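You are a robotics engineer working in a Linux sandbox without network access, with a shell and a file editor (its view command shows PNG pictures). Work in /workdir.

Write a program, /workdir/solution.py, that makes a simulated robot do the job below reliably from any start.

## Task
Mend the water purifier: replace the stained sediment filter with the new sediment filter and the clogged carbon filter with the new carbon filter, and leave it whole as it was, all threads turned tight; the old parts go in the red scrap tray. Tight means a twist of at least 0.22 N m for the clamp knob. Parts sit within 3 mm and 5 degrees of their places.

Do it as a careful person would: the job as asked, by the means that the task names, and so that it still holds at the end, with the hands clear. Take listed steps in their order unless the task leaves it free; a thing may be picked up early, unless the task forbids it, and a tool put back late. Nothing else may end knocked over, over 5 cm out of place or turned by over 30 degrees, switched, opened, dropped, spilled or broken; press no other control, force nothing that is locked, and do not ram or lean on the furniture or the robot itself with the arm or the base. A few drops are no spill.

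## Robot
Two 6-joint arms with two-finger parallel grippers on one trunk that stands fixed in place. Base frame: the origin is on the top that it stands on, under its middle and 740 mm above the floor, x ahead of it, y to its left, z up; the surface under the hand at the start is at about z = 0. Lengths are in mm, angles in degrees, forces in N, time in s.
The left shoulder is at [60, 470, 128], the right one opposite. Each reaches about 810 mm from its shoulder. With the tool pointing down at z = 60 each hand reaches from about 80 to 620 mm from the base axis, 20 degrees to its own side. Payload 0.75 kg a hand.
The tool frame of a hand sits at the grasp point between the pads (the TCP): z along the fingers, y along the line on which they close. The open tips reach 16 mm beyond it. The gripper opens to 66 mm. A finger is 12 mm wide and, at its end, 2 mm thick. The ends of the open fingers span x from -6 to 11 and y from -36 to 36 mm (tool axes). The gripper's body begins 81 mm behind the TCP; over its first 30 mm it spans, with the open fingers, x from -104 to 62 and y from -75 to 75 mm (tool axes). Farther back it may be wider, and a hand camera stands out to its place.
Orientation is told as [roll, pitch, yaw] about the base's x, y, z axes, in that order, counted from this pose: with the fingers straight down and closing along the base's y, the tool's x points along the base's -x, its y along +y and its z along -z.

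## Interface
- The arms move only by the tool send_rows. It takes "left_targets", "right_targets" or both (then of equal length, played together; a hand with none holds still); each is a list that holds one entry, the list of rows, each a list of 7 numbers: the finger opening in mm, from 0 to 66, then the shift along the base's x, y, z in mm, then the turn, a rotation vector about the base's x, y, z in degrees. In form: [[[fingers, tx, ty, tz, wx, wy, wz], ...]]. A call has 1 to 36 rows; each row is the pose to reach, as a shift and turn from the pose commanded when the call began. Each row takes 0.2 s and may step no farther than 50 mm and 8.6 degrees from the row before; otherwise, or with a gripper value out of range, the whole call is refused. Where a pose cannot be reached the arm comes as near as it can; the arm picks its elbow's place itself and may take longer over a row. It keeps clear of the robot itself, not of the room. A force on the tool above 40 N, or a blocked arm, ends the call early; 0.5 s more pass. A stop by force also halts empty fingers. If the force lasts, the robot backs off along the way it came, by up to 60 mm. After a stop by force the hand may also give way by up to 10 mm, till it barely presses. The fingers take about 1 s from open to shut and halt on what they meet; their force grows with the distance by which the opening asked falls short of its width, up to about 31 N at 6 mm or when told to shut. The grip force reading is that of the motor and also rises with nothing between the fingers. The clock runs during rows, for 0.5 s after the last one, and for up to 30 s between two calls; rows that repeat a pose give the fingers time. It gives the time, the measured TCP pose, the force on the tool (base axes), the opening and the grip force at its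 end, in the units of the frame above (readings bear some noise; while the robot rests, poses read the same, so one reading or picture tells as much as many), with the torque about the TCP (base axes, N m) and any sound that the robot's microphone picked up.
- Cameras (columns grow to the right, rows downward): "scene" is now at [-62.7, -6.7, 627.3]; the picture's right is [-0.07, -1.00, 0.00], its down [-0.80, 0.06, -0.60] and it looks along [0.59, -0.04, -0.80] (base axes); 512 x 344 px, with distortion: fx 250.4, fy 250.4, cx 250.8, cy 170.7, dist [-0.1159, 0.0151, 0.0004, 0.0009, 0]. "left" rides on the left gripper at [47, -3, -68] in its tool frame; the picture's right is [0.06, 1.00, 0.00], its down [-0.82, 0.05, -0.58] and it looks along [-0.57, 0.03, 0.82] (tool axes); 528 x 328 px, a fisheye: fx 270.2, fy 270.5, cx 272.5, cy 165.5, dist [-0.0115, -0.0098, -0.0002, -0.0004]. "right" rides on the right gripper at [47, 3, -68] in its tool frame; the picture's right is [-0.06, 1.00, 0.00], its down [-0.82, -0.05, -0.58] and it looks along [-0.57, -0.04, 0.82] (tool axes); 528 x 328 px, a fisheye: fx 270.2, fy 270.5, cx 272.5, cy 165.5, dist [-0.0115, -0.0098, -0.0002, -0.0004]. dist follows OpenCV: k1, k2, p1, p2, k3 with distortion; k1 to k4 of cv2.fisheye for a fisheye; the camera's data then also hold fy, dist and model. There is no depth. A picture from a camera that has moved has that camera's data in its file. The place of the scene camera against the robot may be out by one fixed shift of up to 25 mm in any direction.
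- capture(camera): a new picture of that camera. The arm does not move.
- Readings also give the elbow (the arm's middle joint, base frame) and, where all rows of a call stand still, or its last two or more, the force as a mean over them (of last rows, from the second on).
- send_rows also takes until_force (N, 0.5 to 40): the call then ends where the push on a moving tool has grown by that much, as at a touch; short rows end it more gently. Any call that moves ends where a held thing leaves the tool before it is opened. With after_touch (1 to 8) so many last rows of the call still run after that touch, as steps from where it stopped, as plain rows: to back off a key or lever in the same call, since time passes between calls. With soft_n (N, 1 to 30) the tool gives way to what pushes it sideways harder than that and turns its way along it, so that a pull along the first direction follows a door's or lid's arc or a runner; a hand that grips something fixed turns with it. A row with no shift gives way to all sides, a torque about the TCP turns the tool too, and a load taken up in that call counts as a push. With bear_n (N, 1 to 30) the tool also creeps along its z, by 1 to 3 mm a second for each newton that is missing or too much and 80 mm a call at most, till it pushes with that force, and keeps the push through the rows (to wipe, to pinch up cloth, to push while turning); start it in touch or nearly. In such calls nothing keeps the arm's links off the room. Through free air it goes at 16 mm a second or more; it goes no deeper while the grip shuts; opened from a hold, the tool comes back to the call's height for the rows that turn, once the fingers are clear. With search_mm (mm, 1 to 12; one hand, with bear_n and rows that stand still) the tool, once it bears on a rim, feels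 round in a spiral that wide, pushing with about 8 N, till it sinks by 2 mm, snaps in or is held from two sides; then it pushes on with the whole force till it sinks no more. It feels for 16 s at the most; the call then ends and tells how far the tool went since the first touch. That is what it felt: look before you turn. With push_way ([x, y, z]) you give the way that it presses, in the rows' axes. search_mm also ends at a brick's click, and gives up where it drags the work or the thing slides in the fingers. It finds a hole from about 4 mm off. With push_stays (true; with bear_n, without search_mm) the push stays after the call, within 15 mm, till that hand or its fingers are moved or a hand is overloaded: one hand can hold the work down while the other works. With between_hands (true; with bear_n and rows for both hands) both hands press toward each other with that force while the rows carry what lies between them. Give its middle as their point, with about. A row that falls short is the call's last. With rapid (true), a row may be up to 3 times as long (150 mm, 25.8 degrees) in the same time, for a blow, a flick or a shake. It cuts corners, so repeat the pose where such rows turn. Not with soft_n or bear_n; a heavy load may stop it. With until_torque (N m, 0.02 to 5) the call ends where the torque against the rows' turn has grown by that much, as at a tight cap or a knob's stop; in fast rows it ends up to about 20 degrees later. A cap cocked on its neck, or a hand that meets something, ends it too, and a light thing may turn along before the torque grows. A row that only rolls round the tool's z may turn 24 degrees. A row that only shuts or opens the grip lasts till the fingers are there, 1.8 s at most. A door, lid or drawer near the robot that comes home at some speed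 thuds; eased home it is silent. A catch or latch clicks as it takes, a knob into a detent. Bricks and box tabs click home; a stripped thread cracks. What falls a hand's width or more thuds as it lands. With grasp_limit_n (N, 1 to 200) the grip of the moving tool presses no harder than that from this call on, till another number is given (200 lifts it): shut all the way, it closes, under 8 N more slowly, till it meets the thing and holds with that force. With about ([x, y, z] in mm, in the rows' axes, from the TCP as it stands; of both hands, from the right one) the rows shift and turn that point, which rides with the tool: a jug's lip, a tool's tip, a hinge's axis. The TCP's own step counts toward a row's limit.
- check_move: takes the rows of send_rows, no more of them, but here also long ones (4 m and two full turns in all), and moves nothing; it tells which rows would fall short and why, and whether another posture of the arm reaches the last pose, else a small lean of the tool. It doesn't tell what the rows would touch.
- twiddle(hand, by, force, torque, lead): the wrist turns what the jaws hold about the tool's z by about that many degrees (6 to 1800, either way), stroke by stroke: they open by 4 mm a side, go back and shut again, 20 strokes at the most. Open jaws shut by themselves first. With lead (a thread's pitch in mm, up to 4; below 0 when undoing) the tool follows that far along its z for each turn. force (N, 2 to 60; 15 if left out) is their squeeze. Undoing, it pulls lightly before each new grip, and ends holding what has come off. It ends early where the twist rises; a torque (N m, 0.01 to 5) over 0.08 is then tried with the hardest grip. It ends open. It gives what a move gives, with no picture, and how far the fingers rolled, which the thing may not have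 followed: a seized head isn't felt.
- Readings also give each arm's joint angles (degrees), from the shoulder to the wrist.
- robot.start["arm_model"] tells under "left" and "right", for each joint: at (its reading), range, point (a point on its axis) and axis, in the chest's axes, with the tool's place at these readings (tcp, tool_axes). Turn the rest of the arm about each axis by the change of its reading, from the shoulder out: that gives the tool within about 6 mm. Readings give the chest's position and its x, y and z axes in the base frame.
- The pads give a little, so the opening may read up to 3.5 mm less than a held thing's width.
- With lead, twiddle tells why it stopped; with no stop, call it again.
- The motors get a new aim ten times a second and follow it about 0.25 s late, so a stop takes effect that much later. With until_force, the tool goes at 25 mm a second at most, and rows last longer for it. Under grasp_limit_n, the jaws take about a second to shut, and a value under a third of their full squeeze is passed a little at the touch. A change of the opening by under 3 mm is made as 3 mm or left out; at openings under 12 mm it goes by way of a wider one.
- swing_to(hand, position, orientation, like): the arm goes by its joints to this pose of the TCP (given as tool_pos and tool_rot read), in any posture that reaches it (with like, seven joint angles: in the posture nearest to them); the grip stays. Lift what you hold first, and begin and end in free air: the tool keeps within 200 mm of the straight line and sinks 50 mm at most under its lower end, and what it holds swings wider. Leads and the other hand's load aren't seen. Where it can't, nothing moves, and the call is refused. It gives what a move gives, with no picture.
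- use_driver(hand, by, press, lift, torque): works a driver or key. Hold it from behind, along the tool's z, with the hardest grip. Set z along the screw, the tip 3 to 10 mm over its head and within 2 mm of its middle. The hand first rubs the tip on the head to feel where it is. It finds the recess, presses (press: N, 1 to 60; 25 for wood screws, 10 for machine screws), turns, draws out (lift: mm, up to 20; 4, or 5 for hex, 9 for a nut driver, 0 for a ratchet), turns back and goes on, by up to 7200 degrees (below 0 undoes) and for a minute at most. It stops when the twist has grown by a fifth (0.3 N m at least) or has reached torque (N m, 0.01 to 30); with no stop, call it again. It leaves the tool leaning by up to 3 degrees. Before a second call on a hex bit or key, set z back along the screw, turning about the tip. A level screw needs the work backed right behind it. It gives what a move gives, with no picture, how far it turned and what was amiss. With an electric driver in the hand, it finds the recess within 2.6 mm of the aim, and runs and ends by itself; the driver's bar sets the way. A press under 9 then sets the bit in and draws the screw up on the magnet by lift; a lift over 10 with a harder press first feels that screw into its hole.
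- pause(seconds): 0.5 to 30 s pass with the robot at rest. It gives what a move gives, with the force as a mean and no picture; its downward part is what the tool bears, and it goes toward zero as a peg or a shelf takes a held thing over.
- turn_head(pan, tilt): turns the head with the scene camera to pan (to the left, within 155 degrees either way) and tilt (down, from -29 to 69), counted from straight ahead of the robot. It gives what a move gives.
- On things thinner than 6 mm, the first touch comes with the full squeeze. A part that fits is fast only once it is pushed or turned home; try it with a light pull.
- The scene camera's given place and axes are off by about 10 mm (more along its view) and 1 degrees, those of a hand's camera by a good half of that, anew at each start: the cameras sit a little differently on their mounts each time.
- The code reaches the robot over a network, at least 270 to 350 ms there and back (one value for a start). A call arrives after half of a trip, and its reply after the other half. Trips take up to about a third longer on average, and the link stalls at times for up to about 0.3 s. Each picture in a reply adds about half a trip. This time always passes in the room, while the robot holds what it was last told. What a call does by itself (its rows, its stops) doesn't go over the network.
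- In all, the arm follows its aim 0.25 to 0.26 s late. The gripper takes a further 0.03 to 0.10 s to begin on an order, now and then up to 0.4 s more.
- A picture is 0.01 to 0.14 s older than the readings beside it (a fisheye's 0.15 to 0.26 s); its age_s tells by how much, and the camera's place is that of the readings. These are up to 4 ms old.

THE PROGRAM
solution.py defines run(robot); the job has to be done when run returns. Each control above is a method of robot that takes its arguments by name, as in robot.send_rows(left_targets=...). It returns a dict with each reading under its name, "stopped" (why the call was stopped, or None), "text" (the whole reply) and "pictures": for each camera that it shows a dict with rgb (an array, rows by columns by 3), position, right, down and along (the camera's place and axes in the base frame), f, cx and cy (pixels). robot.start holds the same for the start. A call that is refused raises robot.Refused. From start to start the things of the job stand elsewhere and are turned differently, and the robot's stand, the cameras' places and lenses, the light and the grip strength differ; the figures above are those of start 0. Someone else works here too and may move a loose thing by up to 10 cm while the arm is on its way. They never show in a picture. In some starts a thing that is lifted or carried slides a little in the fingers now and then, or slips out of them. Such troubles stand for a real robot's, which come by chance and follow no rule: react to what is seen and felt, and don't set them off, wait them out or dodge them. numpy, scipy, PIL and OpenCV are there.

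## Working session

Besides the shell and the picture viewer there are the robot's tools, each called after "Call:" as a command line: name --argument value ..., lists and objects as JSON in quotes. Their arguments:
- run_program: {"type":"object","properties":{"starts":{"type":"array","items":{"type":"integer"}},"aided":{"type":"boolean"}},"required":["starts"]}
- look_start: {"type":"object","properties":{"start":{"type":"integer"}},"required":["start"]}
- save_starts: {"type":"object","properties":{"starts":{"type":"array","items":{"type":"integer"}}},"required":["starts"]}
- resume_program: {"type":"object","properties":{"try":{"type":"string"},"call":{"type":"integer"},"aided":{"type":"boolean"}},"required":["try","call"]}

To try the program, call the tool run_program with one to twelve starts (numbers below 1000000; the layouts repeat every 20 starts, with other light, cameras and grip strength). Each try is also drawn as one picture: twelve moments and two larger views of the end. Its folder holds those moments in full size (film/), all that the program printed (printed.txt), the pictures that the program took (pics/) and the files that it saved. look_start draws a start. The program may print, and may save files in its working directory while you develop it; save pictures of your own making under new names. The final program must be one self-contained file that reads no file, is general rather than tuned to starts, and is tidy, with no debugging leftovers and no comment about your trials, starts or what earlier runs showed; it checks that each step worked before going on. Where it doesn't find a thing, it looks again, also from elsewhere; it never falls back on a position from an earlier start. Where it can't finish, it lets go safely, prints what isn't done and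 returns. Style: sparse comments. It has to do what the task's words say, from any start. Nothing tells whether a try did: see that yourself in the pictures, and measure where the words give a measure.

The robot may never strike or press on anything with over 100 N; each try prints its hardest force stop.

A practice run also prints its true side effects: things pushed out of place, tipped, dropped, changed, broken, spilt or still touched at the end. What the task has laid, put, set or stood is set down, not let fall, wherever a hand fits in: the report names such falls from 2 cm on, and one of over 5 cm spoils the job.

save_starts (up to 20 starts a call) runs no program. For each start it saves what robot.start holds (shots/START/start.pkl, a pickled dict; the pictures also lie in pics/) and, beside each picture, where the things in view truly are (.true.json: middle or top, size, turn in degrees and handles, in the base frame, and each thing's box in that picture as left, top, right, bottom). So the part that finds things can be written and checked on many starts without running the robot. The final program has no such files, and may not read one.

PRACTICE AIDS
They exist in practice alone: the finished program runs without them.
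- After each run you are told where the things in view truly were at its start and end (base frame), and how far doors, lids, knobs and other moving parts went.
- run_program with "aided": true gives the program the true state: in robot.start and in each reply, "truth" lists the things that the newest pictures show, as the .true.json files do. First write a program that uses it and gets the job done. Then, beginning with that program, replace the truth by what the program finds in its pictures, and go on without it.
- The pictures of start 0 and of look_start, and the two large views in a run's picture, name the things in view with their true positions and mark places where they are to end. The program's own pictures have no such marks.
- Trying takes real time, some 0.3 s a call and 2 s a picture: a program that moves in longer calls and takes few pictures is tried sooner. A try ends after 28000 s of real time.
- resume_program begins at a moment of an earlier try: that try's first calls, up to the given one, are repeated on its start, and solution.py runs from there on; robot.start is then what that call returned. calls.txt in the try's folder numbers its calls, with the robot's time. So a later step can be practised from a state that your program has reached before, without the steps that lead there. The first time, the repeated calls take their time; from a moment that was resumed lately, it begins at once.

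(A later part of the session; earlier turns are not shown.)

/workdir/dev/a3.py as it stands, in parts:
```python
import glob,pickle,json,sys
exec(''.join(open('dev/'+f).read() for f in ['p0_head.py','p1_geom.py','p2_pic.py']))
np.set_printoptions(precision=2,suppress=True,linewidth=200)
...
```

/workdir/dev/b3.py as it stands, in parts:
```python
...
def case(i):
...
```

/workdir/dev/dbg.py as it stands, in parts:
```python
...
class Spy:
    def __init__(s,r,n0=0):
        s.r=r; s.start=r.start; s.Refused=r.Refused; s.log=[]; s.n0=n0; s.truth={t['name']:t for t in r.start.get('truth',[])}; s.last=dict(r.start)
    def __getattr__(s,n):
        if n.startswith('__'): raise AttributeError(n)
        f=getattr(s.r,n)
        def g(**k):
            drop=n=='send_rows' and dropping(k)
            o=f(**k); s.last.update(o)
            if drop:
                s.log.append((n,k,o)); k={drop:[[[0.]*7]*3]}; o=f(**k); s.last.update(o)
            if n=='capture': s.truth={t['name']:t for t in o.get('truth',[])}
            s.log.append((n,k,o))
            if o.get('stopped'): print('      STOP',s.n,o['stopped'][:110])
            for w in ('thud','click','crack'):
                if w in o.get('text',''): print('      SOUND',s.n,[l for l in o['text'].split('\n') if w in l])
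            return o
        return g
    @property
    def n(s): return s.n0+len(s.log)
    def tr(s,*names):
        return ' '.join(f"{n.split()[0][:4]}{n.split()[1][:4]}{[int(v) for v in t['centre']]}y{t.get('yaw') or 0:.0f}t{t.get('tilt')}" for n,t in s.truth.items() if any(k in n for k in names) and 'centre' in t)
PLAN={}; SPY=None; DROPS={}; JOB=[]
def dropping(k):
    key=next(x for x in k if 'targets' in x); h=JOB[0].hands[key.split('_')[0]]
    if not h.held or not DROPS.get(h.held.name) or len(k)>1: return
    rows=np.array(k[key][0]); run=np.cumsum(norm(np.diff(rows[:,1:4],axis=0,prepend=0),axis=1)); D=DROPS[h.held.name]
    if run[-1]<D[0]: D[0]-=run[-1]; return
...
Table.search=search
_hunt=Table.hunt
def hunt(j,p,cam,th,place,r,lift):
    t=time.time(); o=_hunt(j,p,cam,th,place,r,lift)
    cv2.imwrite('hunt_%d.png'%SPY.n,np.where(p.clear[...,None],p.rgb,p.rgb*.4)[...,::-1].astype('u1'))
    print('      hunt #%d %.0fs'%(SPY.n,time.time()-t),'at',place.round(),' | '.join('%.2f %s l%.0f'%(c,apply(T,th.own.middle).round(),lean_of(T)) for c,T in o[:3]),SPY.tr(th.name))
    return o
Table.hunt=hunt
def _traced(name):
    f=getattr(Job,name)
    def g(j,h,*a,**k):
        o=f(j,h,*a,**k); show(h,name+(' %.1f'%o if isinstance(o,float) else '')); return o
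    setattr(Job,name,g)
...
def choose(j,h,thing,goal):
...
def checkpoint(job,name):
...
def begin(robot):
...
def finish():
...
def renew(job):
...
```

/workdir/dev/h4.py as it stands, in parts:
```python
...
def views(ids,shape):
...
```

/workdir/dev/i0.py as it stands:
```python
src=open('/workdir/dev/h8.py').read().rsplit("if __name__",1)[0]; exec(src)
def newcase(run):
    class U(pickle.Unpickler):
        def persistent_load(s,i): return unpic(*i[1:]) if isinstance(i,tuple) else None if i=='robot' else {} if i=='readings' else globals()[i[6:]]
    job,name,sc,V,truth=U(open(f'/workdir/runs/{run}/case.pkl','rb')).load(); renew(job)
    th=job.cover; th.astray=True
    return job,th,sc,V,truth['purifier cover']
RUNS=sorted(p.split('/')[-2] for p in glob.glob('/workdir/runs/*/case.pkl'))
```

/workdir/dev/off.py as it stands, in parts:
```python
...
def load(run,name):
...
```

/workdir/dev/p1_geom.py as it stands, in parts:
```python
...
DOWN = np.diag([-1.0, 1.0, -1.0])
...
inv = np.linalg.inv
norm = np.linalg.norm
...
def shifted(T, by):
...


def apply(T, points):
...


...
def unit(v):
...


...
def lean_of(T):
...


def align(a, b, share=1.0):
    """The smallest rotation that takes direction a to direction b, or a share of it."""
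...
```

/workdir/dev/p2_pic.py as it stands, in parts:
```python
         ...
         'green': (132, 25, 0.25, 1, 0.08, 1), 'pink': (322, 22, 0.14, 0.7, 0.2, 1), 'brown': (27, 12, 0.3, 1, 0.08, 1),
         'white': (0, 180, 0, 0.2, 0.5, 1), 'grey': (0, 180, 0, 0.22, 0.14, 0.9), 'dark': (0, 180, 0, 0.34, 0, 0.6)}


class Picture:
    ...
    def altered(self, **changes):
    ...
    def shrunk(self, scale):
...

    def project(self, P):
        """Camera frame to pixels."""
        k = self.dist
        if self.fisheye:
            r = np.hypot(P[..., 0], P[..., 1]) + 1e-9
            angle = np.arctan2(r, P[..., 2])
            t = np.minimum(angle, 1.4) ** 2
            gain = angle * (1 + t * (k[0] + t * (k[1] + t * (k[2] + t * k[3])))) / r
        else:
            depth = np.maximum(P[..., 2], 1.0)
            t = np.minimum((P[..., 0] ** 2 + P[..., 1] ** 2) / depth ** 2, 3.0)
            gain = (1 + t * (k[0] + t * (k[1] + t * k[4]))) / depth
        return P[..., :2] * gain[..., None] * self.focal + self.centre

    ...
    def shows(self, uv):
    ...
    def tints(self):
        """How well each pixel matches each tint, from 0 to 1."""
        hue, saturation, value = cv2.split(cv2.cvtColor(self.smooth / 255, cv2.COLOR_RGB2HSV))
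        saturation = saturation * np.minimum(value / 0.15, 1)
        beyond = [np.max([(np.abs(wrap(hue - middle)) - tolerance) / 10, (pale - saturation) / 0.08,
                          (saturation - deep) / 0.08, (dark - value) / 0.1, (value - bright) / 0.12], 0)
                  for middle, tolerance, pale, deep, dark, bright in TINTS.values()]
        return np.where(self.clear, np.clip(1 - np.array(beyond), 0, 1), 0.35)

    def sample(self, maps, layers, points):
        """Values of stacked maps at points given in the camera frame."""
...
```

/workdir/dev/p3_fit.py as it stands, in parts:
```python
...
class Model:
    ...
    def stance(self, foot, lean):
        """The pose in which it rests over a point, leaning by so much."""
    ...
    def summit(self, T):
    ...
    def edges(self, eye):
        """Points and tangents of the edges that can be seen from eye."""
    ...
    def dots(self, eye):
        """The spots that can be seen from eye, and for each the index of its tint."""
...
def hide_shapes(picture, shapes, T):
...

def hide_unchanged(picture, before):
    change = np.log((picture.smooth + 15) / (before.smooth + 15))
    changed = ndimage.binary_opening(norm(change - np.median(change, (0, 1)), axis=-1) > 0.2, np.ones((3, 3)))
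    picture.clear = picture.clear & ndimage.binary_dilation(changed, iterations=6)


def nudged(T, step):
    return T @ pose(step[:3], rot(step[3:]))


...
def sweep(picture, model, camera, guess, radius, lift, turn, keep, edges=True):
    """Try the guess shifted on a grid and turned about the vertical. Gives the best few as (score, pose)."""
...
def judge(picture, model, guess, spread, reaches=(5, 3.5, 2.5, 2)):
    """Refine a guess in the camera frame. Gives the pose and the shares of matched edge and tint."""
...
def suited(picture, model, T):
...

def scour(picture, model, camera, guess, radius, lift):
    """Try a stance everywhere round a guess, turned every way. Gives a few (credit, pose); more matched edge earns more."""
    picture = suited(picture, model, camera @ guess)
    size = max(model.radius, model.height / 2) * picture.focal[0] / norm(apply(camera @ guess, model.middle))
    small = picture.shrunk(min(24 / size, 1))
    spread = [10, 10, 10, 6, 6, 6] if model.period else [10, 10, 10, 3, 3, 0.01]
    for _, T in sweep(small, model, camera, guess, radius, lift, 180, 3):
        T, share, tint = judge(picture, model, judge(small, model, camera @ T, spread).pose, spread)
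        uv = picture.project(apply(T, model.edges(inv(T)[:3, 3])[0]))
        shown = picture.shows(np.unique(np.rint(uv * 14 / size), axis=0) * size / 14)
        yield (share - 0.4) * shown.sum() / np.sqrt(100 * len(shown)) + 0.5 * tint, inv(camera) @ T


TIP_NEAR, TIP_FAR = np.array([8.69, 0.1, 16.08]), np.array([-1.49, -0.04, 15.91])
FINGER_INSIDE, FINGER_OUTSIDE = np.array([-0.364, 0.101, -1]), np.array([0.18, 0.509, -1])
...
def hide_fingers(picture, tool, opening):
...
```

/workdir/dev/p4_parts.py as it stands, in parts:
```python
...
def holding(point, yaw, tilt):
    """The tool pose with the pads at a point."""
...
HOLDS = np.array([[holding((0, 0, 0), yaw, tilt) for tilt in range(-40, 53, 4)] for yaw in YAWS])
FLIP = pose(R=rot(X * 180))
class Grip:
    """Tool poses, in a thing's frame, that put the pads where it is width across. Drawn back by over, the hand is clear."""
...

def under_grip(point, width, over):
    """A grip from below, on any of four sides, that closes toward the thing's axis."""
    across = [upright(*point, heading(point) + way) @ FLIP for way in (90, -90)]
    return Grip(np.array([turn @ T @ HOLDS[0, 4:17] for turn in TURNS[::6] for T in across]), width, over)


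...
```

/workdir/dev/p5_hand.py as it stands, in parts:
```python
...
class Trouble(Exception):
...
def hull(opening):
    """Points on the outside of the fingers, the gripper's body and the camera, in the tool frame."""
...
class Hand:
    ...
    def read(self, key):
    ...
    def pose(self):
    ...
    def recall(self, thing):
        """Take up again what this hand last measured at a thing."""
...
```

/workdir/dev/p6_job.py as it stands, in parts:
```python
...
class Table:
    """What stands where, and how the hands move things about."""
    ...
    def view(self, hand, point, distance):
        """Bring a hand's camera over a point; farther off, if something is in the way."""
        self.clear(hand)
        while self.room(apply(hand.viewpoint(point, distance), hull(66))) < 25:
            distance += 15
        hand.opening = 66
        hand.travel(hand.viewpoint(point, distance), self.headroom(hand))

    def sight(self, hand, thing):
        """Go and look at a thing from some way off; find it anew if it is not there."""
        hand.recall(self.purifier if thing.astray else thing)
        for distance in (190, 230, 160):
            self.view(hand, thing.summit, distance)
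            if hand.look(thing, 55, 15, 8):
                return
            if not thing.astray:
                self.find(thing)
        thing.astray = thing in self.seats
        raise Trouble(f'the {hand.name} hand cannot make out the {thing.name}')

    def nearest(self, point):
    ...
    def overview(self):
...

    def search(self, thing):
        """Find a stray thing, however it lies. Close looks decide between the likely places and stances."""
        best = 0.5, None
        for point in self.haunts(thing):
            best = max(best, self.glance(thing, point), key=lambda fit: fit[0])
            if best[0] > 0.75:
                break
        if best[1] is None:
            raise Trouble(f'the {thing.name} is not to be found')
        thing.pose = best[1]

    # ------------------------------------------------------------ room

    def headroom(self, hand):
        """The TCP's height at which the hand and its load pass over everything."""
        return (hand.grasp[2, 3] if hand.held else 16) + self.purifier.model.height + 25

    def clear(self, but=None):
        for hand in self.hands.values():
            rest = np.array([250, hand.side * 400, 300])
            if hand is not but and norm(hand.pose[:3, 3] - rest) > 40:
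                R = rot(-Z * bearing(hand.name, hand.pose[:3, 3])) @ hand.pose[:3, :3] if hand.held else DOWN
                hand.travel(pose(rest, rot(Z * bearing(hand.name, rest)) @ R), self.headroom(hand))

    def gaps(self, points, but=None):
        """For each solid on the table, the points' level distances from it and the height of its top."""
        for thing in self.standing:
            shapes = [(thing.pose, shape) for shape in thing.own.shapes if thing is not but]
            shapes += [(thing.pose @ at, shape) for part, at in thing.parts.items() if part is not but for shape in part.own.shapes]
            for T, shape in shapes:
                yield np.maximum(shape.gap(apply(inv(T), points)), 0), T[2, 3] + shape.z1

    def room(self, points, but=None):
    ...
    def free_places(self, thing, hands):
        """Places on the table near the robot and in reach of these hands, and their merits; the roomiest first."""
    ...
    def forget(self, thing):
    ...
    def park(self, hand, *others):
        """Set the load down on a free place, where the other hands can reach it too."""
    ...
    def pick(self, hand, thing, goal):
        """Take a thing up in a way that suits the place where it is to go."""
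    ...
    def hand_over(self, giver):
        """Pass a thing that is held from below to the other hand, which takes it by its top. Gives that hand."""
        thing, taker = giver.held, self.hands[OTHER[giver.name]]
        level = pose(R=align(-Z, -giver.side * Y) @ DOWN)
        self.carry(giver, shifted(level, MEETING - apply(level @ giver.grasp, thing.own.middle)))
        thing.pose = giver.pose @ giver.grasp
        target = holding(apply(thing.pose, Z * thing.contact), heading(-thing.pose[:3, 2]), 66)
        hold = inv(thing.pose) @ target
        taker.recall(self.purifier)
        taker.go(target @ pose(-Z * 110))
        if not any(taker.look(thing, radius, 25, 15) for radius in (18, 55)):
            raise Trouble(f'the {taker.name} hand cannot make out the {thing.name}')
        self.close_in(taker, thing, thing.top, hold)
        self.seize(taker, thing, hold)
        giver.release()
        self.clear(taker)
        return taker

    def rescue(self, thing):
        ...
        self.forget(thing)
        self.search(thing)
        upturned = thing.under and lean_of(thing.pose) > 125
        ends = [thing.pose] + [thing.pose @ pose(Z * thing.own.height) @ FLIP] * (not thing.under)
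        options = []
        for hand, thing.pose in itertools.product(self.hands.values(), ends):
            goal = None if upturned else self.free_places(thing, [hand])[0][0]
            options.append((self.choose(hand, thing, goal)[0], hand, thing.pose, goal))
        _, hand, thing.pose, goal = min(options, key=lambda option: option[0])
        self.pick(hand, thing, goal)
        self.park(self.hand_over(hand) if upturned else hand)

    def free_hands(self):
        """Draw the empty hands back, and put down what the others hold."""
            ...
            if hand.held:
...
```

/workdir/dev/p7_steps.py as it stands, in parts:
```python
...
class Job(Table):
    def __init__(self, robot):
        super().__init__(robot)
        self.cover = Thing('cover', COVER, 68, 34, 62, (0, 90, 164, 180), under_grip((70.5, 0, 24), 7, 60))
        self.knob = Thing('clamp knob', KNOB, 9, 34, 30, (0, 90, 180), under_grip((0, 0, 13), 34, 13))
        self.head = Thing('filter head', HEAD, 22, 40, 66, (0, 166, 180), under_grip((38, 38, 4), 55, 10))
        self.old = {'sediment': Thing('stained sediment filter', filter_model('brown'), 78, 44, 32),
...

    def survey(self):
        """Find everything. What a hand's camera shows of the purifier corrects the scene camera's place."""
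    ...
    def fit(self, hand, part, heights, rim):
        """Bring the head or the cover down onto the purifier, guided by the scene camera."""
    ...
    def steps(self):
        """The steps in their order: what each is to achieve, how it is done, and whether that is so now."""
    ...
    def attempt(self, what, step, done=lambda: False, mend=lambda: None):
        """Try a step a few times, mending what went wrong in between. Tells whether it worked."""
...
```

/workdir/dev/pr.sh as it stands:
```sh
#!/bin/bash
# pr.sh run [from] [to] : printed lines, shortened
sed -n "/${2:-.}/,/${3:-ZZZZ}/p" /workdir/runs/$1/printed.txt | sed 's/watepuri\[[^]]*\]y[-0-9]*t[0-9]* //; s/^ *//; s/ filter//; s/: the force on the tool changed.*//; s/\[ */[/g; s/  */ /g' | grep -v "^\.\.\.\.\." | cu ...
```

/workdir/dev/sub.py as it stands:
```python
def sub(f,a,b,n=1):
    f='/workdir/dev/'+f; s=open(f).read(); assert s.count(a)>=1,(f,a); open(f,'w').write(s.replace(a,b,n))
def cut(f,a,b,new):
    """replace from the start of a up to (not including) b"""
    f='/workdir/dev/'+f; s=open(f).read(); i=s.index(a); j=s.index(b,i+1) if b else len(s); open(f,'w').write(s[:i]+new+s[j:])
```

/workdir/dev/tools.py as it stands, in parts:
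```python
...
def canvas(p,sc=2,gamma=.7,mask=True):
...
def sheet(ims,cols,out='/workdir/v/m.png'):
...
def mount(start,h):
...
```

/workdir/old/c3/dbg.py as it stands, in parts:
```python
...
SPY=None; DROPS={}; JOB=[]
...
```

View /workdir/v/m.png

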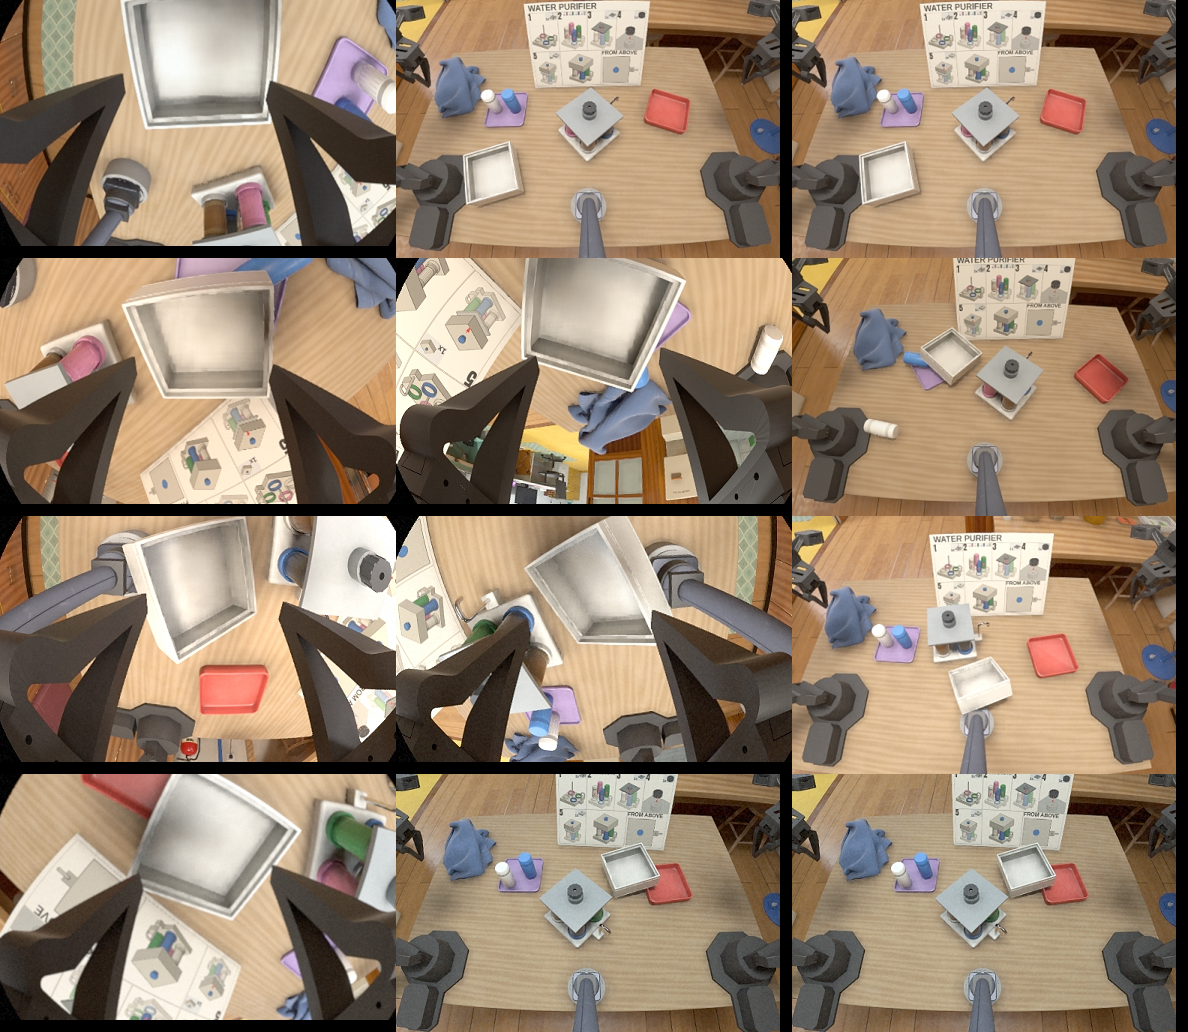

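```bash
cd /workdir && W=150 dev/pr.sh 048_start52 seize | tail -8; mkdir -p old/c5 && cp dev/p[0-9]_*.py old/c5/ && python3 - <<'E'
exec(open('dev/sub.py').read())
cut('p3_fit.py','def scour(','TIP_NEAR, TIP_FAR =','''def coarse(picture, model, T):
    """The picture, shrunk so that the thing at this pose is a few dozen pixels across."""
    return picture.shrunk(min(24 * norm(apply(T, model.middle)) / max(model.radius, model.height / 2) / picture.focal[0], 1))


def appraise(picture, model, T):
    """Fit a rough pose in the camera frame. Gives the fit and its credit, below 0 if the picture speaks against it."""
    spread = [10, 10, 10, 8, 8, 6] if model.period else [10, 10, 10, 4, 4, 0.01]
    picture = suited(picture, model, T)
    small = coarse(picture, model, T)
    T, share, _ = judge(picture, model, judge(small, model, T, spread).pose, spread)
    eye = inv(T)[:3, 3]
    cells = np.unique(np.rint(small.project(apply(T, model.edges(eye)[0])) / 1.7), axis=0) * 1.7
    points, tints = model.dots(eye)
    inside = small.sample(small.tints, tints, apply(T, points)).mean()
    body = np.zeros(small.clear.shape, np.uint8)
    cv2.fillConvexPoly(body, cv2.convexHull(np.rint(small.project(apply(T, model.corners))).astype(np.int32)), 1)
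    around = (np.abs(ndimage.distance_transform_edt(1 - body) - 4) < 2) & small.clear
    outside = small.tints[np.bincount(tints).argmax()][around].sum() / (around.sum() + 100)
    return T, (share - 0.5) * small.shows(cells).sum() / np.sqrt(100 * len(cells)) + 0.6 * (inside - UNKNOWN - outside)


''')
sub('p2_pic.py',"np.clip(1 - np.array(beyond), 0, 1), 0.35)","np.clip(1 - np.array(beyond), 0, 1), UNKNOWN)")
sub('p2_pic.py',"0, 0.34, 0, 0.6)}\n","0, 0.34, 0, 0.6)}\nUNKNOWN = 0.35\n")
cut('p3_fit.py','def hide_unchanged(','def nudged','''def unchanged(picture, before):
    change = np.log((picture.smooth + 15) / (before.smooth + 15))
    changed = ndimage.binary_opening(norm(change - np.median(change, (0, 1)), axis=-1) > 0.2, np.ones((3, 3)))
    return ~ndimage.binary_dilation(changed, iterations=6)


''')
E
cat > dev/i1.py <<'E'
exec(open('/workdir/dev/i0.py').read())
exec(open('/workdir/dev/search.py').read())
def right(th,T,t):
    l,tilt=lean_of(T),t['tilt']
    if not th.under: l=min(l,180-l); tilt=min(tilt,180-tilt)
    return norm(apply(T,th.own.middle)-t['centre'])<38 and abs(l-tilt)<16
def cases():
    for r in RUNS:
        if r!='048_start52': yield r[-2:]+'n',lambda r=r:newcase(r)
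    def old(i):
        c,job,h,th=case(i); renew(job); job.forget(th); th.astray=True
        p=Picture(c['scene']); p.pose=shifted(p.pose,job.scene_shift)
        d=json.load(open(f"/workdir/runs/{c['run']}/pics/000_scene.json")); d['rgb']=cv2.imread(f"/workdir/runs/{c['run']}/pics/000_scene.png")[:,:,::-1]
        job.before=None
        q=Picture(c['hand']); hide_fingers(q,h.mount,h.width)
        return job,th,p,[(np.array(c['truth']['centre'],float),h.name,q,h.mount@inv(h.pose))],c['truth']
    for i in range(50): yield str(i),lambda i=i:old(i)
if __name__=='__main__':
  k=int(sys.argv[1]); want=sys.argv[2:]
  todo=[c for c in cases() if not want or c[0] in want or ('n' in want and c[0][-1]=='n')]
  for name,get in todo[k::2] if k<2 else todo:
    job,th,sc,V,t=get(); t0=time.time()
    S=Search(job,th); S.add(sc,inv(sc.pose),th.summit,350,0,job.before); out=''
    def state():
        L=S.ranked(); g=[l for l in L if right(th,l.pose,t)]; w=[l for l in L if not right(th,l.pose,t)]
        s=lambda F:'%.2f d%.0f l%.0f'%(F[0].credit,norm(apply(F[0].pose,th.own.middle)-t['centre']),lean_of(F[0].pose)) if F else '-'
        return ' | '+('' if g and g[0] is L[0] else 'XX ')+s(g)+' / '+s(w)
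    out=state()
    for p,hn,pic,cam in V[2:3] if len(V)>1 else V:
        S.add(pic,cam,p,80,22); out+=state()
    print(name,th.name[:7],'t%d %.0fs'%(t['tilt'],time.time()-t0),out,flush=True)
E
cat > dev/search.py <<'E'
class Lead:
    def __init__(self, T, credit):
        self.pose, self.credit, self.best, self.count = T, credit, -1, 0


class Search:
    """Leads on how a stray thing lies, each weighed against all the pictures taken so far."""

    def __init__(self, table, thing):
        self.table, self.thing, self.model = table, thing, thing.model
        self.views, self.leads = [], []

    def bare(self, picture, camera, floor):
        """The picture with no tints where known solids rise over a floor."""
        rest = copy.copy(picture)
        for other in self.table.standing:
            hide_shapes(rest, [shape for shape in other.model.shapes if shape.solid and shape.z1 > floor + 10], camera @ other.pose)
        return picture.altered(tints=np.where(rest.clear, picture.tints, UNKNOWN))

    def buried(self, T):
        points = apply(T, np.vstack([points for _, points in self.model.spots]))
        ground = np.max([top * (gap == 0) for gap, top in self.table.gaps(points, solid=True)], 0)
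        return np.mean(points[:, 2] < ground - 12)

    def weigh(self, view, T, radius):
        picture, camera = view[bool(apply(T, self.model.corners)[:, 2].min() > 90)], view[2]
        if radius:
            T = sweep(coarse(picture, self.model, camera @ T), self.model, camera, T, radius, 0, 0, 1)[0][1]
        T, credit = appraise(picture, self.model, camera @ T)
        return inv(camera) @ T, credit

    def add(self, picture, camera, place, radius, lift, before=None):
        model, thing = self.model, self.thing
        if before:
            still = unchanged(picture, before)
            picture = picture.altered(tints=picture.tints * ~still)
            picture.clear = picture.clear & ~still
        view = self.bare(picture, camera, 0), self.bare(picture, camera, 200 if model.period else 125), camera
        seat = (self.table.purifier.pose @ self.table.seats[thing])[:3, 3]
        grounds = [(view[0], place * [1, 1, 0], radius, lift, thing.leans)]
        if norm((seat - place)[:2]) < radius + 60:
            grounds.append((view[int(seat[2] > 90)], seat, 90, 20, [0] if model.period else thing.leans))
        found = []
        for picture, foot, radius, lift, leans in grounds:
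            for T in (model.stance(foot, lean) for lean in leans):
                small = coarse(suited(picture, model, camera @ T), model, camera @ T)
                found += [self.weigh(view, T, 0) for _, T in sweep(small, model, camera, T, radius, lift, 180, 3)]
        found.sort(key=lambda fit: self.buried(fit[0]) - fit[1])
        for lead in self.leads:
            T, credit = self.weigh(view, lead.pose, 25)
            lead.credit += credit
            if credit > max(lead.best, 0.1):
                lead.pose, lead.best = T, credit
        for T, credit in found[:6]:
            lead = Lead(T, credit + sum(self.weigh(other, T, 25)[1] for other in self.views) - self.buried(T))
            lead.best = credit if self.views else -1
            self.leads.append(lead)
        self.views.append(view)

    def ranked(self):
        return sorted(self.leads, key=lambda lead: -lead.credit)
E
python3 - <<'E'
exec(open('/workdir/dev/sub.py').read())
sub('p6_job.py','def gaps(self, points, but=None):','def gaps(self, points, but=None, solid=False):')
sub('p6_job.py',"""            for T, shape in shapes:
                yield""","""            for T, shape in shapes:
                if shape.solid or not solid:
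                    yield""")
E
(python3 dev/i1.py 0 n > v/o0 & python3 dev/i1.py 1 n > v/o1; wait) 2>&1 | tail; sort v/o0 v/o1
```

```text
seize #25 t59 left [234.6 -17.5 206.6] z [1.1 -3.9 -57.2] q6 -4.1 F [-0.5 4.1 -0.1] Tz -0.03 w 32.9
lift #26 t62 left [234.4 -17.4 267. ] z [1.3 -4.5 -57.1] q6 -2.1 F [-2.2 5.7 -4. ] Tz -0.04 w 32.9
DROP cover
SLIP 28 cover at [223.8 19.1 188.1] t=66 w 0.0
the cover slipped out of the fingers
CASE False [211.0, -25.0, 173.0] 0
41n cover t180 6s  | XX 0.03 d32 l164 / 0.35 d13 l159 | 0.96 d5 l180 / 0.15 d5 l8
42n cover t165 6s  | XX 0.10 d17 l166 / 0.12 d174 l92 | 0.21 d10 l166 / 0.15 d174 l92
44n cover t143 6s  | XX 0.24 d5 l154 / 0.30 d26 l166 | XX 0.40 d11 l158 / 0.60 d14 l162
45n cover t0 5s  | 0.82 d12 l1 / 0.32 d32 l102 | 1.42 d12 l0 / 0.66 d16 l165
46n cover t180 5s  | XX 0.32 d8 l169 / 0.51 d22 l1 | 1.13 d9 l180 / 0.62 d14 l11
47n cover t0 5s  | XX - / 0.00 d297 l90 | 0.58 d12 l0 / 0.00 d381 l90
48n cover t0 5s  | 0.85 d8 l0 / 0.50 d8 l155 | 1.48 d6 l1 / 0.99 d20 l178
49n cover t180 6s  | XX 0.21 d33 l178 / 0.36 d35 l147 | 0.93 d14 l173 / 0.49 d15 l158
50n cover t0 5s  | 0.84 d13 l0 / 0.53 d24 l159 | 1.57 d4 l1 / 1.18 d20 l180
51n cover t180 5s  | 0.57 d5 l175 / 0.49 d10 l159 | 1.09 d5 l175 / 0.54 d15 l5
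53n cover t172 5s  | 0.53 d8 l171 / 0.36 d13 l150 | 1.11 d6 l173 / 0.69 d13 l150
```

```bash
cd /workdir && cat > /tmp/v.py <<'E'
exec(open('/workdir/dev/i0.py').read())
job,th,sc,V,t=newcase('048_start52'); print(t,[v[0] for v in V])
sheet([canvas(sc,.7,.7,False)]+[canvas(v[2],.7,.7,False) for v in V],3)
E
python3 /tmp/v.py; grep -a SOUND runs/048_start52/printed.txt; tail -18 runs/048_start52/calls.txt | cut -c1-100
```

```text
{'name': 'purifier cover', 'centre': [48.0, -254.0, 39.0], 'size': [150.0, 150.0, 78.0], 'yaw': -26.0, 'tilt': 180, 'foot_top_z': [0.0, 78.0]} [array([223.9,  19.2, 162. ]), array([359.1, -31.4,   0. ]), array([213.8, -29.1, 213. ]), array([213.8, -29.1, 213. ])]
27 64.3 s send_rows
28 66.5 s send_rows
29 68.5 s send_rows
30 70.7 s send_rows
31 74.9 s send_rows
32 75.2 s capture
33 79.4 s send_rows
34 79.7 s capture
35 83.8 s send_rows
36 87.9 s send_rows
37 89.3 s send_rows
38 89.7 s capture
39 93.8 s send_rows
40 98.0 s send_rows
41 98.4 s capture
42 102.8 s send_rows
43 106.6 s send_rows
44 106.9 s capture
```

View /workdir/v/m.png

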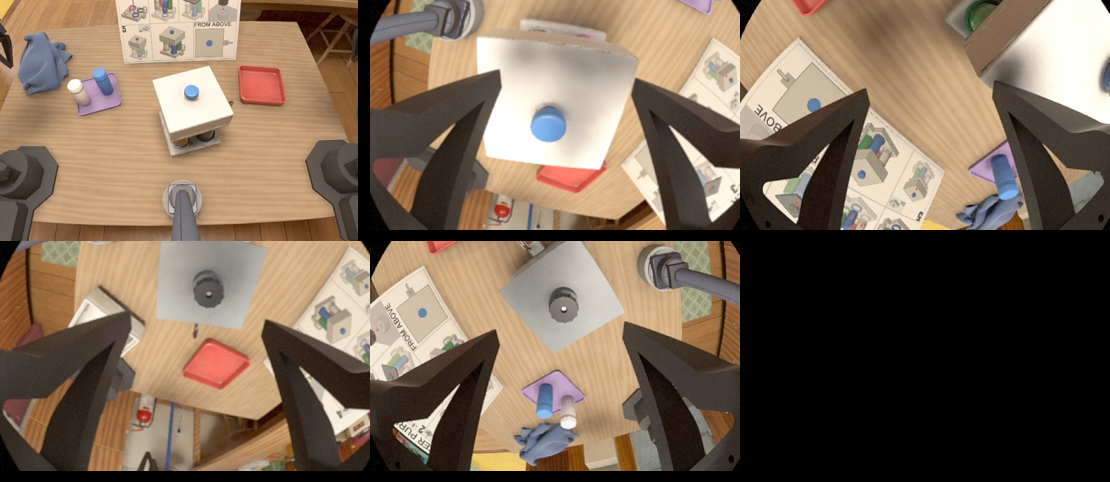

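```bash
cd /workdir && sed -i 's/(0, 90, 164, 180), under_grip((70.5/(0, 90, 115, 140, 164, 180), under_grip((70.5/' dev/p7_steps.py && (python3 dev/i1.py 0 > v/o0 & python3 dev/i1.py 1 > v/o1; wait) 2>&1 | tail; sort -n v/o0 v/o1 | awk -F'|' '{print $1 "|" substr($2,1,4) "|" $3}'
```

```text
0 new sed t0 7s  | 0.6| 1.05 d10 l1 / 0.17 d72 l95
1 new car t0 6s  | 0.6| 1.20 d3 l1 / 0.66 d57 l93
2 cover t180 8s  | 0.4| 0.92 d19 l180 / 0.39 d22 l2
3 new sed t90 6s  | 0.3| 0.72 d12 l89 / 0.25 d25 l7
4 new car t90 5s  | 0.4| 0.98 d5 l86 / 0.30 d30 l8
5 cover t180 7s  | 0.5| 0.49 d22 l170 / 0.48 d22 l159
6 new sed t0 9s  | 0.6| 1.15 d6 l0 / 0.48 d55 l86
7 new car t0 9s  | 0.5| 1.09 d10 l1 / 0.67 d36 l92
8 cover t180 8s  | 0.6| 0.62 d27 l179 / 0.36 d35 l1
9 new sed t90 7s  | 0.4| 1.10 d7 l87 / 0.21 d14 l10
10 new car t0 6s  | 0.5| 1.13 d4 l1 / 0.56 d45 l95
11 cover t90 9s  | 0.4| 0.63 d20 l83 / -0.05 d385 l174
12 new sed t0 8s  | 0.5| 0.80 d18 l0 / 0.15 d69 l89
13 new car t0 7s  | 0.6| 1.14 d14 l1 / 0.60 d45 l93
14 cover t4 8s  | 0.6| 1.20 d5 l3 / -0.23 d264 l5
15 new sed t0 6s  | 0.5| 0.95 d5 l1 / 0.28 d69 l98
16 new car t90 7s  | 0.6| 1.07 d9 l90 / 0.45 d41 l2
17 cover t163 8s  | 0.3| 0.27 d18 l175 / 0.06 d81 l141
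18 new sed t0 5s  | 0.6| 1.24 d8 l0 / 0.60 d56 l91
19 new car t90 6s  | 0.5| 1.16 d8 l89 / 0.75 d30 l5
20 cover t165 9s  | XX | XX 0.17 d28 l158 / 0.20 d21 l9
21 new sed t90 9s  | XX | 0.79 d11 l89 / 0.52 d40 l86
22 new car t0 9s  | 0.6| 1.24 d9 l0 / 0.56 d19 l97
23 cover t180 8s  | 0.7| 0.69 d11 l180 / 0.33 d44 l86
24 new sed t0 7s  | 0.6| 1.20 d4 l1 / 0.48 d59 l93
25 new car t0 8s  | 0.6| 1.19 d2 l1 / 0.62 d35 l87
26 cover t168 9s  | 0.3| 0.68 d31 l169 / 0.38 d24 l13
27 clamp k t0 32s  | 0.6| 1.06 d3 l1 / 0.70 d5 l178
28 filter  t0 6s  | 0.6| 1.21 d3 l1 / 0.31 d367 l3
29 clamp k t180 21s  | 0.5| 0.75 d12 l180 / 0.62 d12 l1
30 filter  t0 5s  | 0.6| 1.29 d12 l0 / 0.29 d351 l26
31 clamp k t90 23s  | XX | 0.30 d21 l90 / 0.27 d357 l91
32 filter  t0 6s  | 0.6| 1.39 d21 l1 / 0.12 d346 l5
33 clamp k t0 30s  | 0.4| 0.78 d8 l2 / 0.42 d9 l178
34 filter  t178 6s  | 0.6| 1.55 d10 l178 / 0.94 d13 l7
35 stained t90 9s  | XX | 0.39 d8 l88 / 0.12 d287 l6
36 clogged t90 7s  | XX | 0.98 d5 l92 / 0.29 d11 l6
37 clamp k t0 26s  | 0.2| 0.42 d10 l1 / 0.34 d358 l177
38 clamp k t180 24s  | 0.6| 0.86 d7 l177 / 0.72 d8 l2
39 filter  t176 5s  | 0.3| 1.29 d13 l176 / 0.61 d17 l4
40 stained t82 7s  | 0.6| 1.12 d8 l98 / 0.56 d30 l3
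41 clogged t90 7s  | XX | 0.75 d19 l88 / 0.32 d424 l93
41n cover t180 7s  | XX | 0.96 d5 l180 / 0.73 d24 l158
42 clamp k t0 24s  | 0.4| 0.60 d7 l1 / 0.47 d370 l1
42n cover t165 8s  | XX | 0.21 d10 l166 / 0.15 d174 l92
43 filter  t180 5s  | 0.8| 1.82 d5 l180 / 1.14 d10 l0
44 stained t90 11s  | 0.4| 0.64 d3 l89 / 0.07 d48 l7
44n cover t143 8s  | 0.5| 1.05 d9 l142 / 0.60 d14 l162
45 clogged t0 10s  | 0.2| 0.33 d2 l2 / 0.19 d221 l91
45n cover t0 8s  | 0.8| 1.42 d12 l0 / 0.74 d16 l165
46 clamp k t0 29s  | XX | XX 0.33 d5 l1 / 0.45 d372 l1
46n cover t180 7s  | XX | 1.13 d9 l180 / 0.62 d14 l11
47 filter  t180 5s  | XX | 1.47 d4 l179 / 0.84 d14 l3
47n cover t0 7s  | XX | 0.58 d12 l0 / 0.00 d381 l90
48 stained t90 10s  | XX | XX 0.20 d7 l89 / 0.29 d190 l6
48n cover t0 7s  | 0.8| 1.48 d6 l1 / 0.84 d20 l178
49 clogged t0 11s  | XX | XX 0.14 d20 l3 / 0.29 d247 l88
49n cover t180 7s  | XX | 0.93 d14 l173 / 0.74 d21 l160
50n cover t0 7s  | 0.8| 1.57 d4 l1 / 1.18 d20 l180
51n cover t180 7s  | 0.5| 1.09 d5 l175 / 0.74 d15 l155
53n cover t172 8s  | 0.5| 1.11 d6 l173 / 0.69 d13 l150
```

```bash
cd /workdir && python3 - <<'E'
exec(open('dev/sub.py').read())
open('dev/p6_a_search.py','w').write('''
# ---------------------------------------------------------------- stray things

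Lead = collections.namedtuple('Lead', 'pose credit support')


class Search:
    """Leads on how a stray thing lies. A lead's credit sums all pictures; its support is that of the best close one."""

    def __init__(self, table, thing):
        self.table, self.thing, self.model = table, thing, thing.model
        self.views, self.leads = [], []

    def bare(self, picture, camera, floor):
        """The picture without the tints of known solids that rise over a floor."""
        rest = copy.copy(picture)
        for other in self.table.standing:
            hide_shapes(rest, [shape for shape in other.model.shapes if shape.solid and shape.z1 > floor + 10], camera @ other.pose)
        return picture.altered(tints=np.where(rest.clear, picture.tints, UNKNOWN))

    def buried(self, T):
        """The share of the thing that would lie inside the table or another solid."""
        points = apply(T, np.vstack([points for _, points in self.model.spots]))
        ground = np.max([top * (gap == 0) for gap, top in self.table.gaps(points, solid=True)], 0)
        return np.mean(points[:, 2] < ground - 12)

    def weigh(self, view, T, radius):
        camera, low, high = view
        picture = high if apply(T, self.model.corners)[:, 2].min() > 90 else low
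        if radius:
            T = sweep(coarse(picture, self.model, camera @ T), self.model, camera, T, radius, 0, 0, 1)[0][1]
        T, credit = appraise(picture, self.model, camera @ T)
        return inv(camera) @ T, credit

    def guesses(self, view, place, radius, lift):
        """Rough poses that suit a view: on the table round a place, and on the purifier."""
        camera, low, high = view
        model, seat = self.model, (self.table.purifier.pose @ self.table.seats[self.thing])[:3, 3]
        grounds = [(low, place * [1, 1, 0], radius, lift, self.thing.leans)]
        if norm((seat - place)[:2]) < radius + 60:
            grounds.append((high if seat[2] > 90 else low, seat, 90, 20, (0, 15) if model.period else self.thing.leans))
        for picture, foot, radius, lift, leans in grounds:
            for T in (model.stance(foot, lean) for lean in leans):
                small = coarse(suited(picture, model, camera @ T), model, camera @ T)
                yield from (guess for _, guess in sweep(small, model, camera, T, radius, lift, 180, 3))

    def add(self, picture, camera, place, radius, lift):
        view = camera, self.bare(picture, camera, 0), self.bare(picture, camera, 200 if self.model.period else 125)
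        for i, lead in enumerate(self.leads):
            T, credit = self.weigh(view, lead.pose, 25)
            self.leads[i] = Lead(T if credit > lead.support else lead.pose, lead.credit + credit, max(credit, lead.support))
        fits = [self.weigh(view, T, 0) for T in self.guesses(view, place, radius, lift)]
        for T, credit in sorted(fits, key=lambda fit: self.buried(fit[0]) - fit[1])[:6]:
            earlier = sum(self.weigh(other, T, 25)[1] for other in self.views)
            self.leads.append(Lead(T, credit + earlier - self.buried(T), max(credit, 0) if self.views else 0))
        self.views.append(view)
        self.leads.sort(key=lambda lead: -lead.credit)

''')
cut('p6_job.py','    def hunt(','    # ------------------------------------------------------------ room','''    def search(self, thing):
        """Find a stray thing, however it lies. Look where the scene has changed, where it was lost and behind the purifier."""
        search, lost, purifier = Search(self, thing), thing.summit, self.purifier.pose[:3, 3]
        picture = self.overview()
        search.add(picture.changes(self.before), inv(picture.pose), lost, 380, 0)
        lost[2] = max(top * (gap < 1) for gap, top in self.gaps(lost)) + 30
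        behind = purifier + 125 * unit((purifier - picture.pose[:3, 3]) * [1, 1, 0])
        visited = []
        for _ in range(6):
            first, *others = (thing.own.summit(lead.pose) for lead in search.leads)
            points = [first] if search.leads[0].credit > 0.7 else [first, lost, behind, *others[:3]]
            points = [point for point in points if all(norm(point - other) > 55 for other in visited)]
            if not points:
                break
            visited.append(points[0])
            hand = self.nearest(points[0])
            hand.recall(self.purifier)
            self.view(hand, points[0], 180 + thing.own.radius)
            search.add(hand.picture(), hand.mount @ inv(hand.pose), points[0], 80, 22)
        leads = [lead for lead in search.leads if lead.support > 0 and lead.credit > 0.1]
        if not leads:
            raise Trouble(f'the {thing.name} is not to be found')
        thing.pose = leads[0].pose

''')
cut('p3_fit.py','def unchanged(','def nudged','')
sub('p2_pic.py','''    def project(self, P):''','''    def changes(self, before):
        """The picture with only what differs from an earlier one."""
        change = np.log((self.smooth + 15) / (before.smooth + 15))
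        changed = ndimage.binary_opening(norm(change - np.median(change, (0, 1)), axis=-1) > 0.2, np.ones((3, 3)))
        changed = ndimage.binary_dilation(changed, iterations=6)
        return self.altered(tints=self.tints * changed, clear=self.clear & changed)

    def project(self, P):''')
sub('p6_job.py','''    def headroom(self, hand):
        """The TCP's height at which the hand and its load pass over everything."""
        return (hand.grasp[2, 3] if hand.held else 16) + self.purifier.model.height + 25
''','''    @property
    def leeway(self):
        """How far to keep off the known things; a stray one may lie on them."""
        return 75 if any(thing.astray for thing in self.seats) else 25

    def headroom(self, hand):
        """The TCP's height at which the hand and its load pass over everything."""
        return (hand.grasp[2, 3] if hand.held else 16) + self.purifier.model.height + self.leeway
''')
sub('p6_job.py','hull(66))) < 25:','hull(66))) < self.leeway:')
sub('p6_job.py','self.view(hand, thing.summit, distance)','self.view(hand, thing.summit, distance + 0.8 * thing.own.radius * thing.astray)')
cut('p6_job.py','''        upturned = thing.under and''','    def free_hands','''        ends = [thing.pose] + [thing.pose @ pose(Z * thing.own.height) @ FLIP] * (not thing.under)
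        options = []
        for hand, thing.pose in itertools.product(self.hands.values(), ends):
            for goal in [self.free_places(thing, [hand])[0][0]] + [None] * bool(thing.under):
                options.append((self.choose(hand, thing, goal)[0], hand, thing.pose, goal))
        _, hand, thing.pose, goal = min(options, key=lambda option: option[0])
        self.pick(hand, thing, goal)
        self.park(self.hand_over(hand) if goal is None else hand)

''')
sub('p6_job.py','''        level = pose(R=align(-Z, -giver.side * Y) @ DOWN)
''','''        level = pose(R=align(-Z, -giver.side * Y) @ DOWN)
        level = pose(R=align((level @ giver.grasp)[:3, 2], level[:3, 2], 0.5)) @ level
''')
sub('p4_parts.py','def under_grip(point, width, over):','def under_grip(point, width, over, tilt):')
sub('p4_parts.py','''    return Grip(np.array([turn @ T @ HOLDS[0, 4:17] for''','''    holds = np.array([holding((0, 0, 0), 0, lean) for lean in steps(tilt, 4)])
    return Grip(np.array([turn @ T @ holds for''')
sub('p7_steps.py','under_grip((70.5, 0, 24), 7, 60)','under_grip((70.5, 0, 24), 7, 60, 44)')
sub('p7_steps.py','under_grip((0, 0, 13), 34, 13)','under_grip((0, 0, 13), 34, 13, 24)')
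sub('p7_steps.py','under_grip((38, 38, 4), 55, 10)','under_grip((38, 38, 4), 55, 10, 24)')
cut('dbg.py','_hunt=Table.hunt','def _traced','''_add=Search.add
def add(s,p,cam,place,r,lift):
    t=time.time(); _add(s,p,cam,place,r,lift); th=s.thing
    cv2.imwrite('hunt_%d.png'%SPY.n,np.where(p.clear[...,None],p.rgb,p.rgb*.4)[...,::-1].astype('u1'))
    print('      hunt #%d %.0fs'%(SPY.n,time.time()-t),'at',place.round(),' | '.join('%.2f/%.2f %s l%.0f'%(c,b,apply(T,th.own.middle).round(),lean_of(T)) for T,c,b in s.leads[:3]),SPY.tr(th.name))
Search.add=add
''')
E
ls dev/p[0-9]_*.py; grep -n "hide_unchanged\|scour" dev/p*.py
cat > dev/g8.py <<'E'
def run(robot):
    job=begin(robot); rng=np.random.default_rng(int(robot.start['pictures']['scene']['rgb'].sum())+SEED); S=list(job.steps())
    try:
        job.survey()
        for k in range(ROUNDS):
            for i in (1,12):
                DROPS.clear(); DROPS['cover']=[rng.uniform(50,170)] if i==1 or rng.random()<.4 else []
                if not job.attempt(*S[i],job.recover): print('GAVE UP'); return
                checkpoint(job,'r%d%d'%(k,i))
        print('ALL DONE')
    finally: finish(); print('.'*2500)
SEED=0; ROUNDS=3
E
./mk.sh g8
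```

```text
dev/p0_head.py
dev/p1_geom.py
dev/p2_pic.py
dev/p3_fit.py
dev/p4_parts.py
dev/p5_hand.py
dev/p6_a_search.py
dev/p6_job.py
dev/p7_steps.py
```

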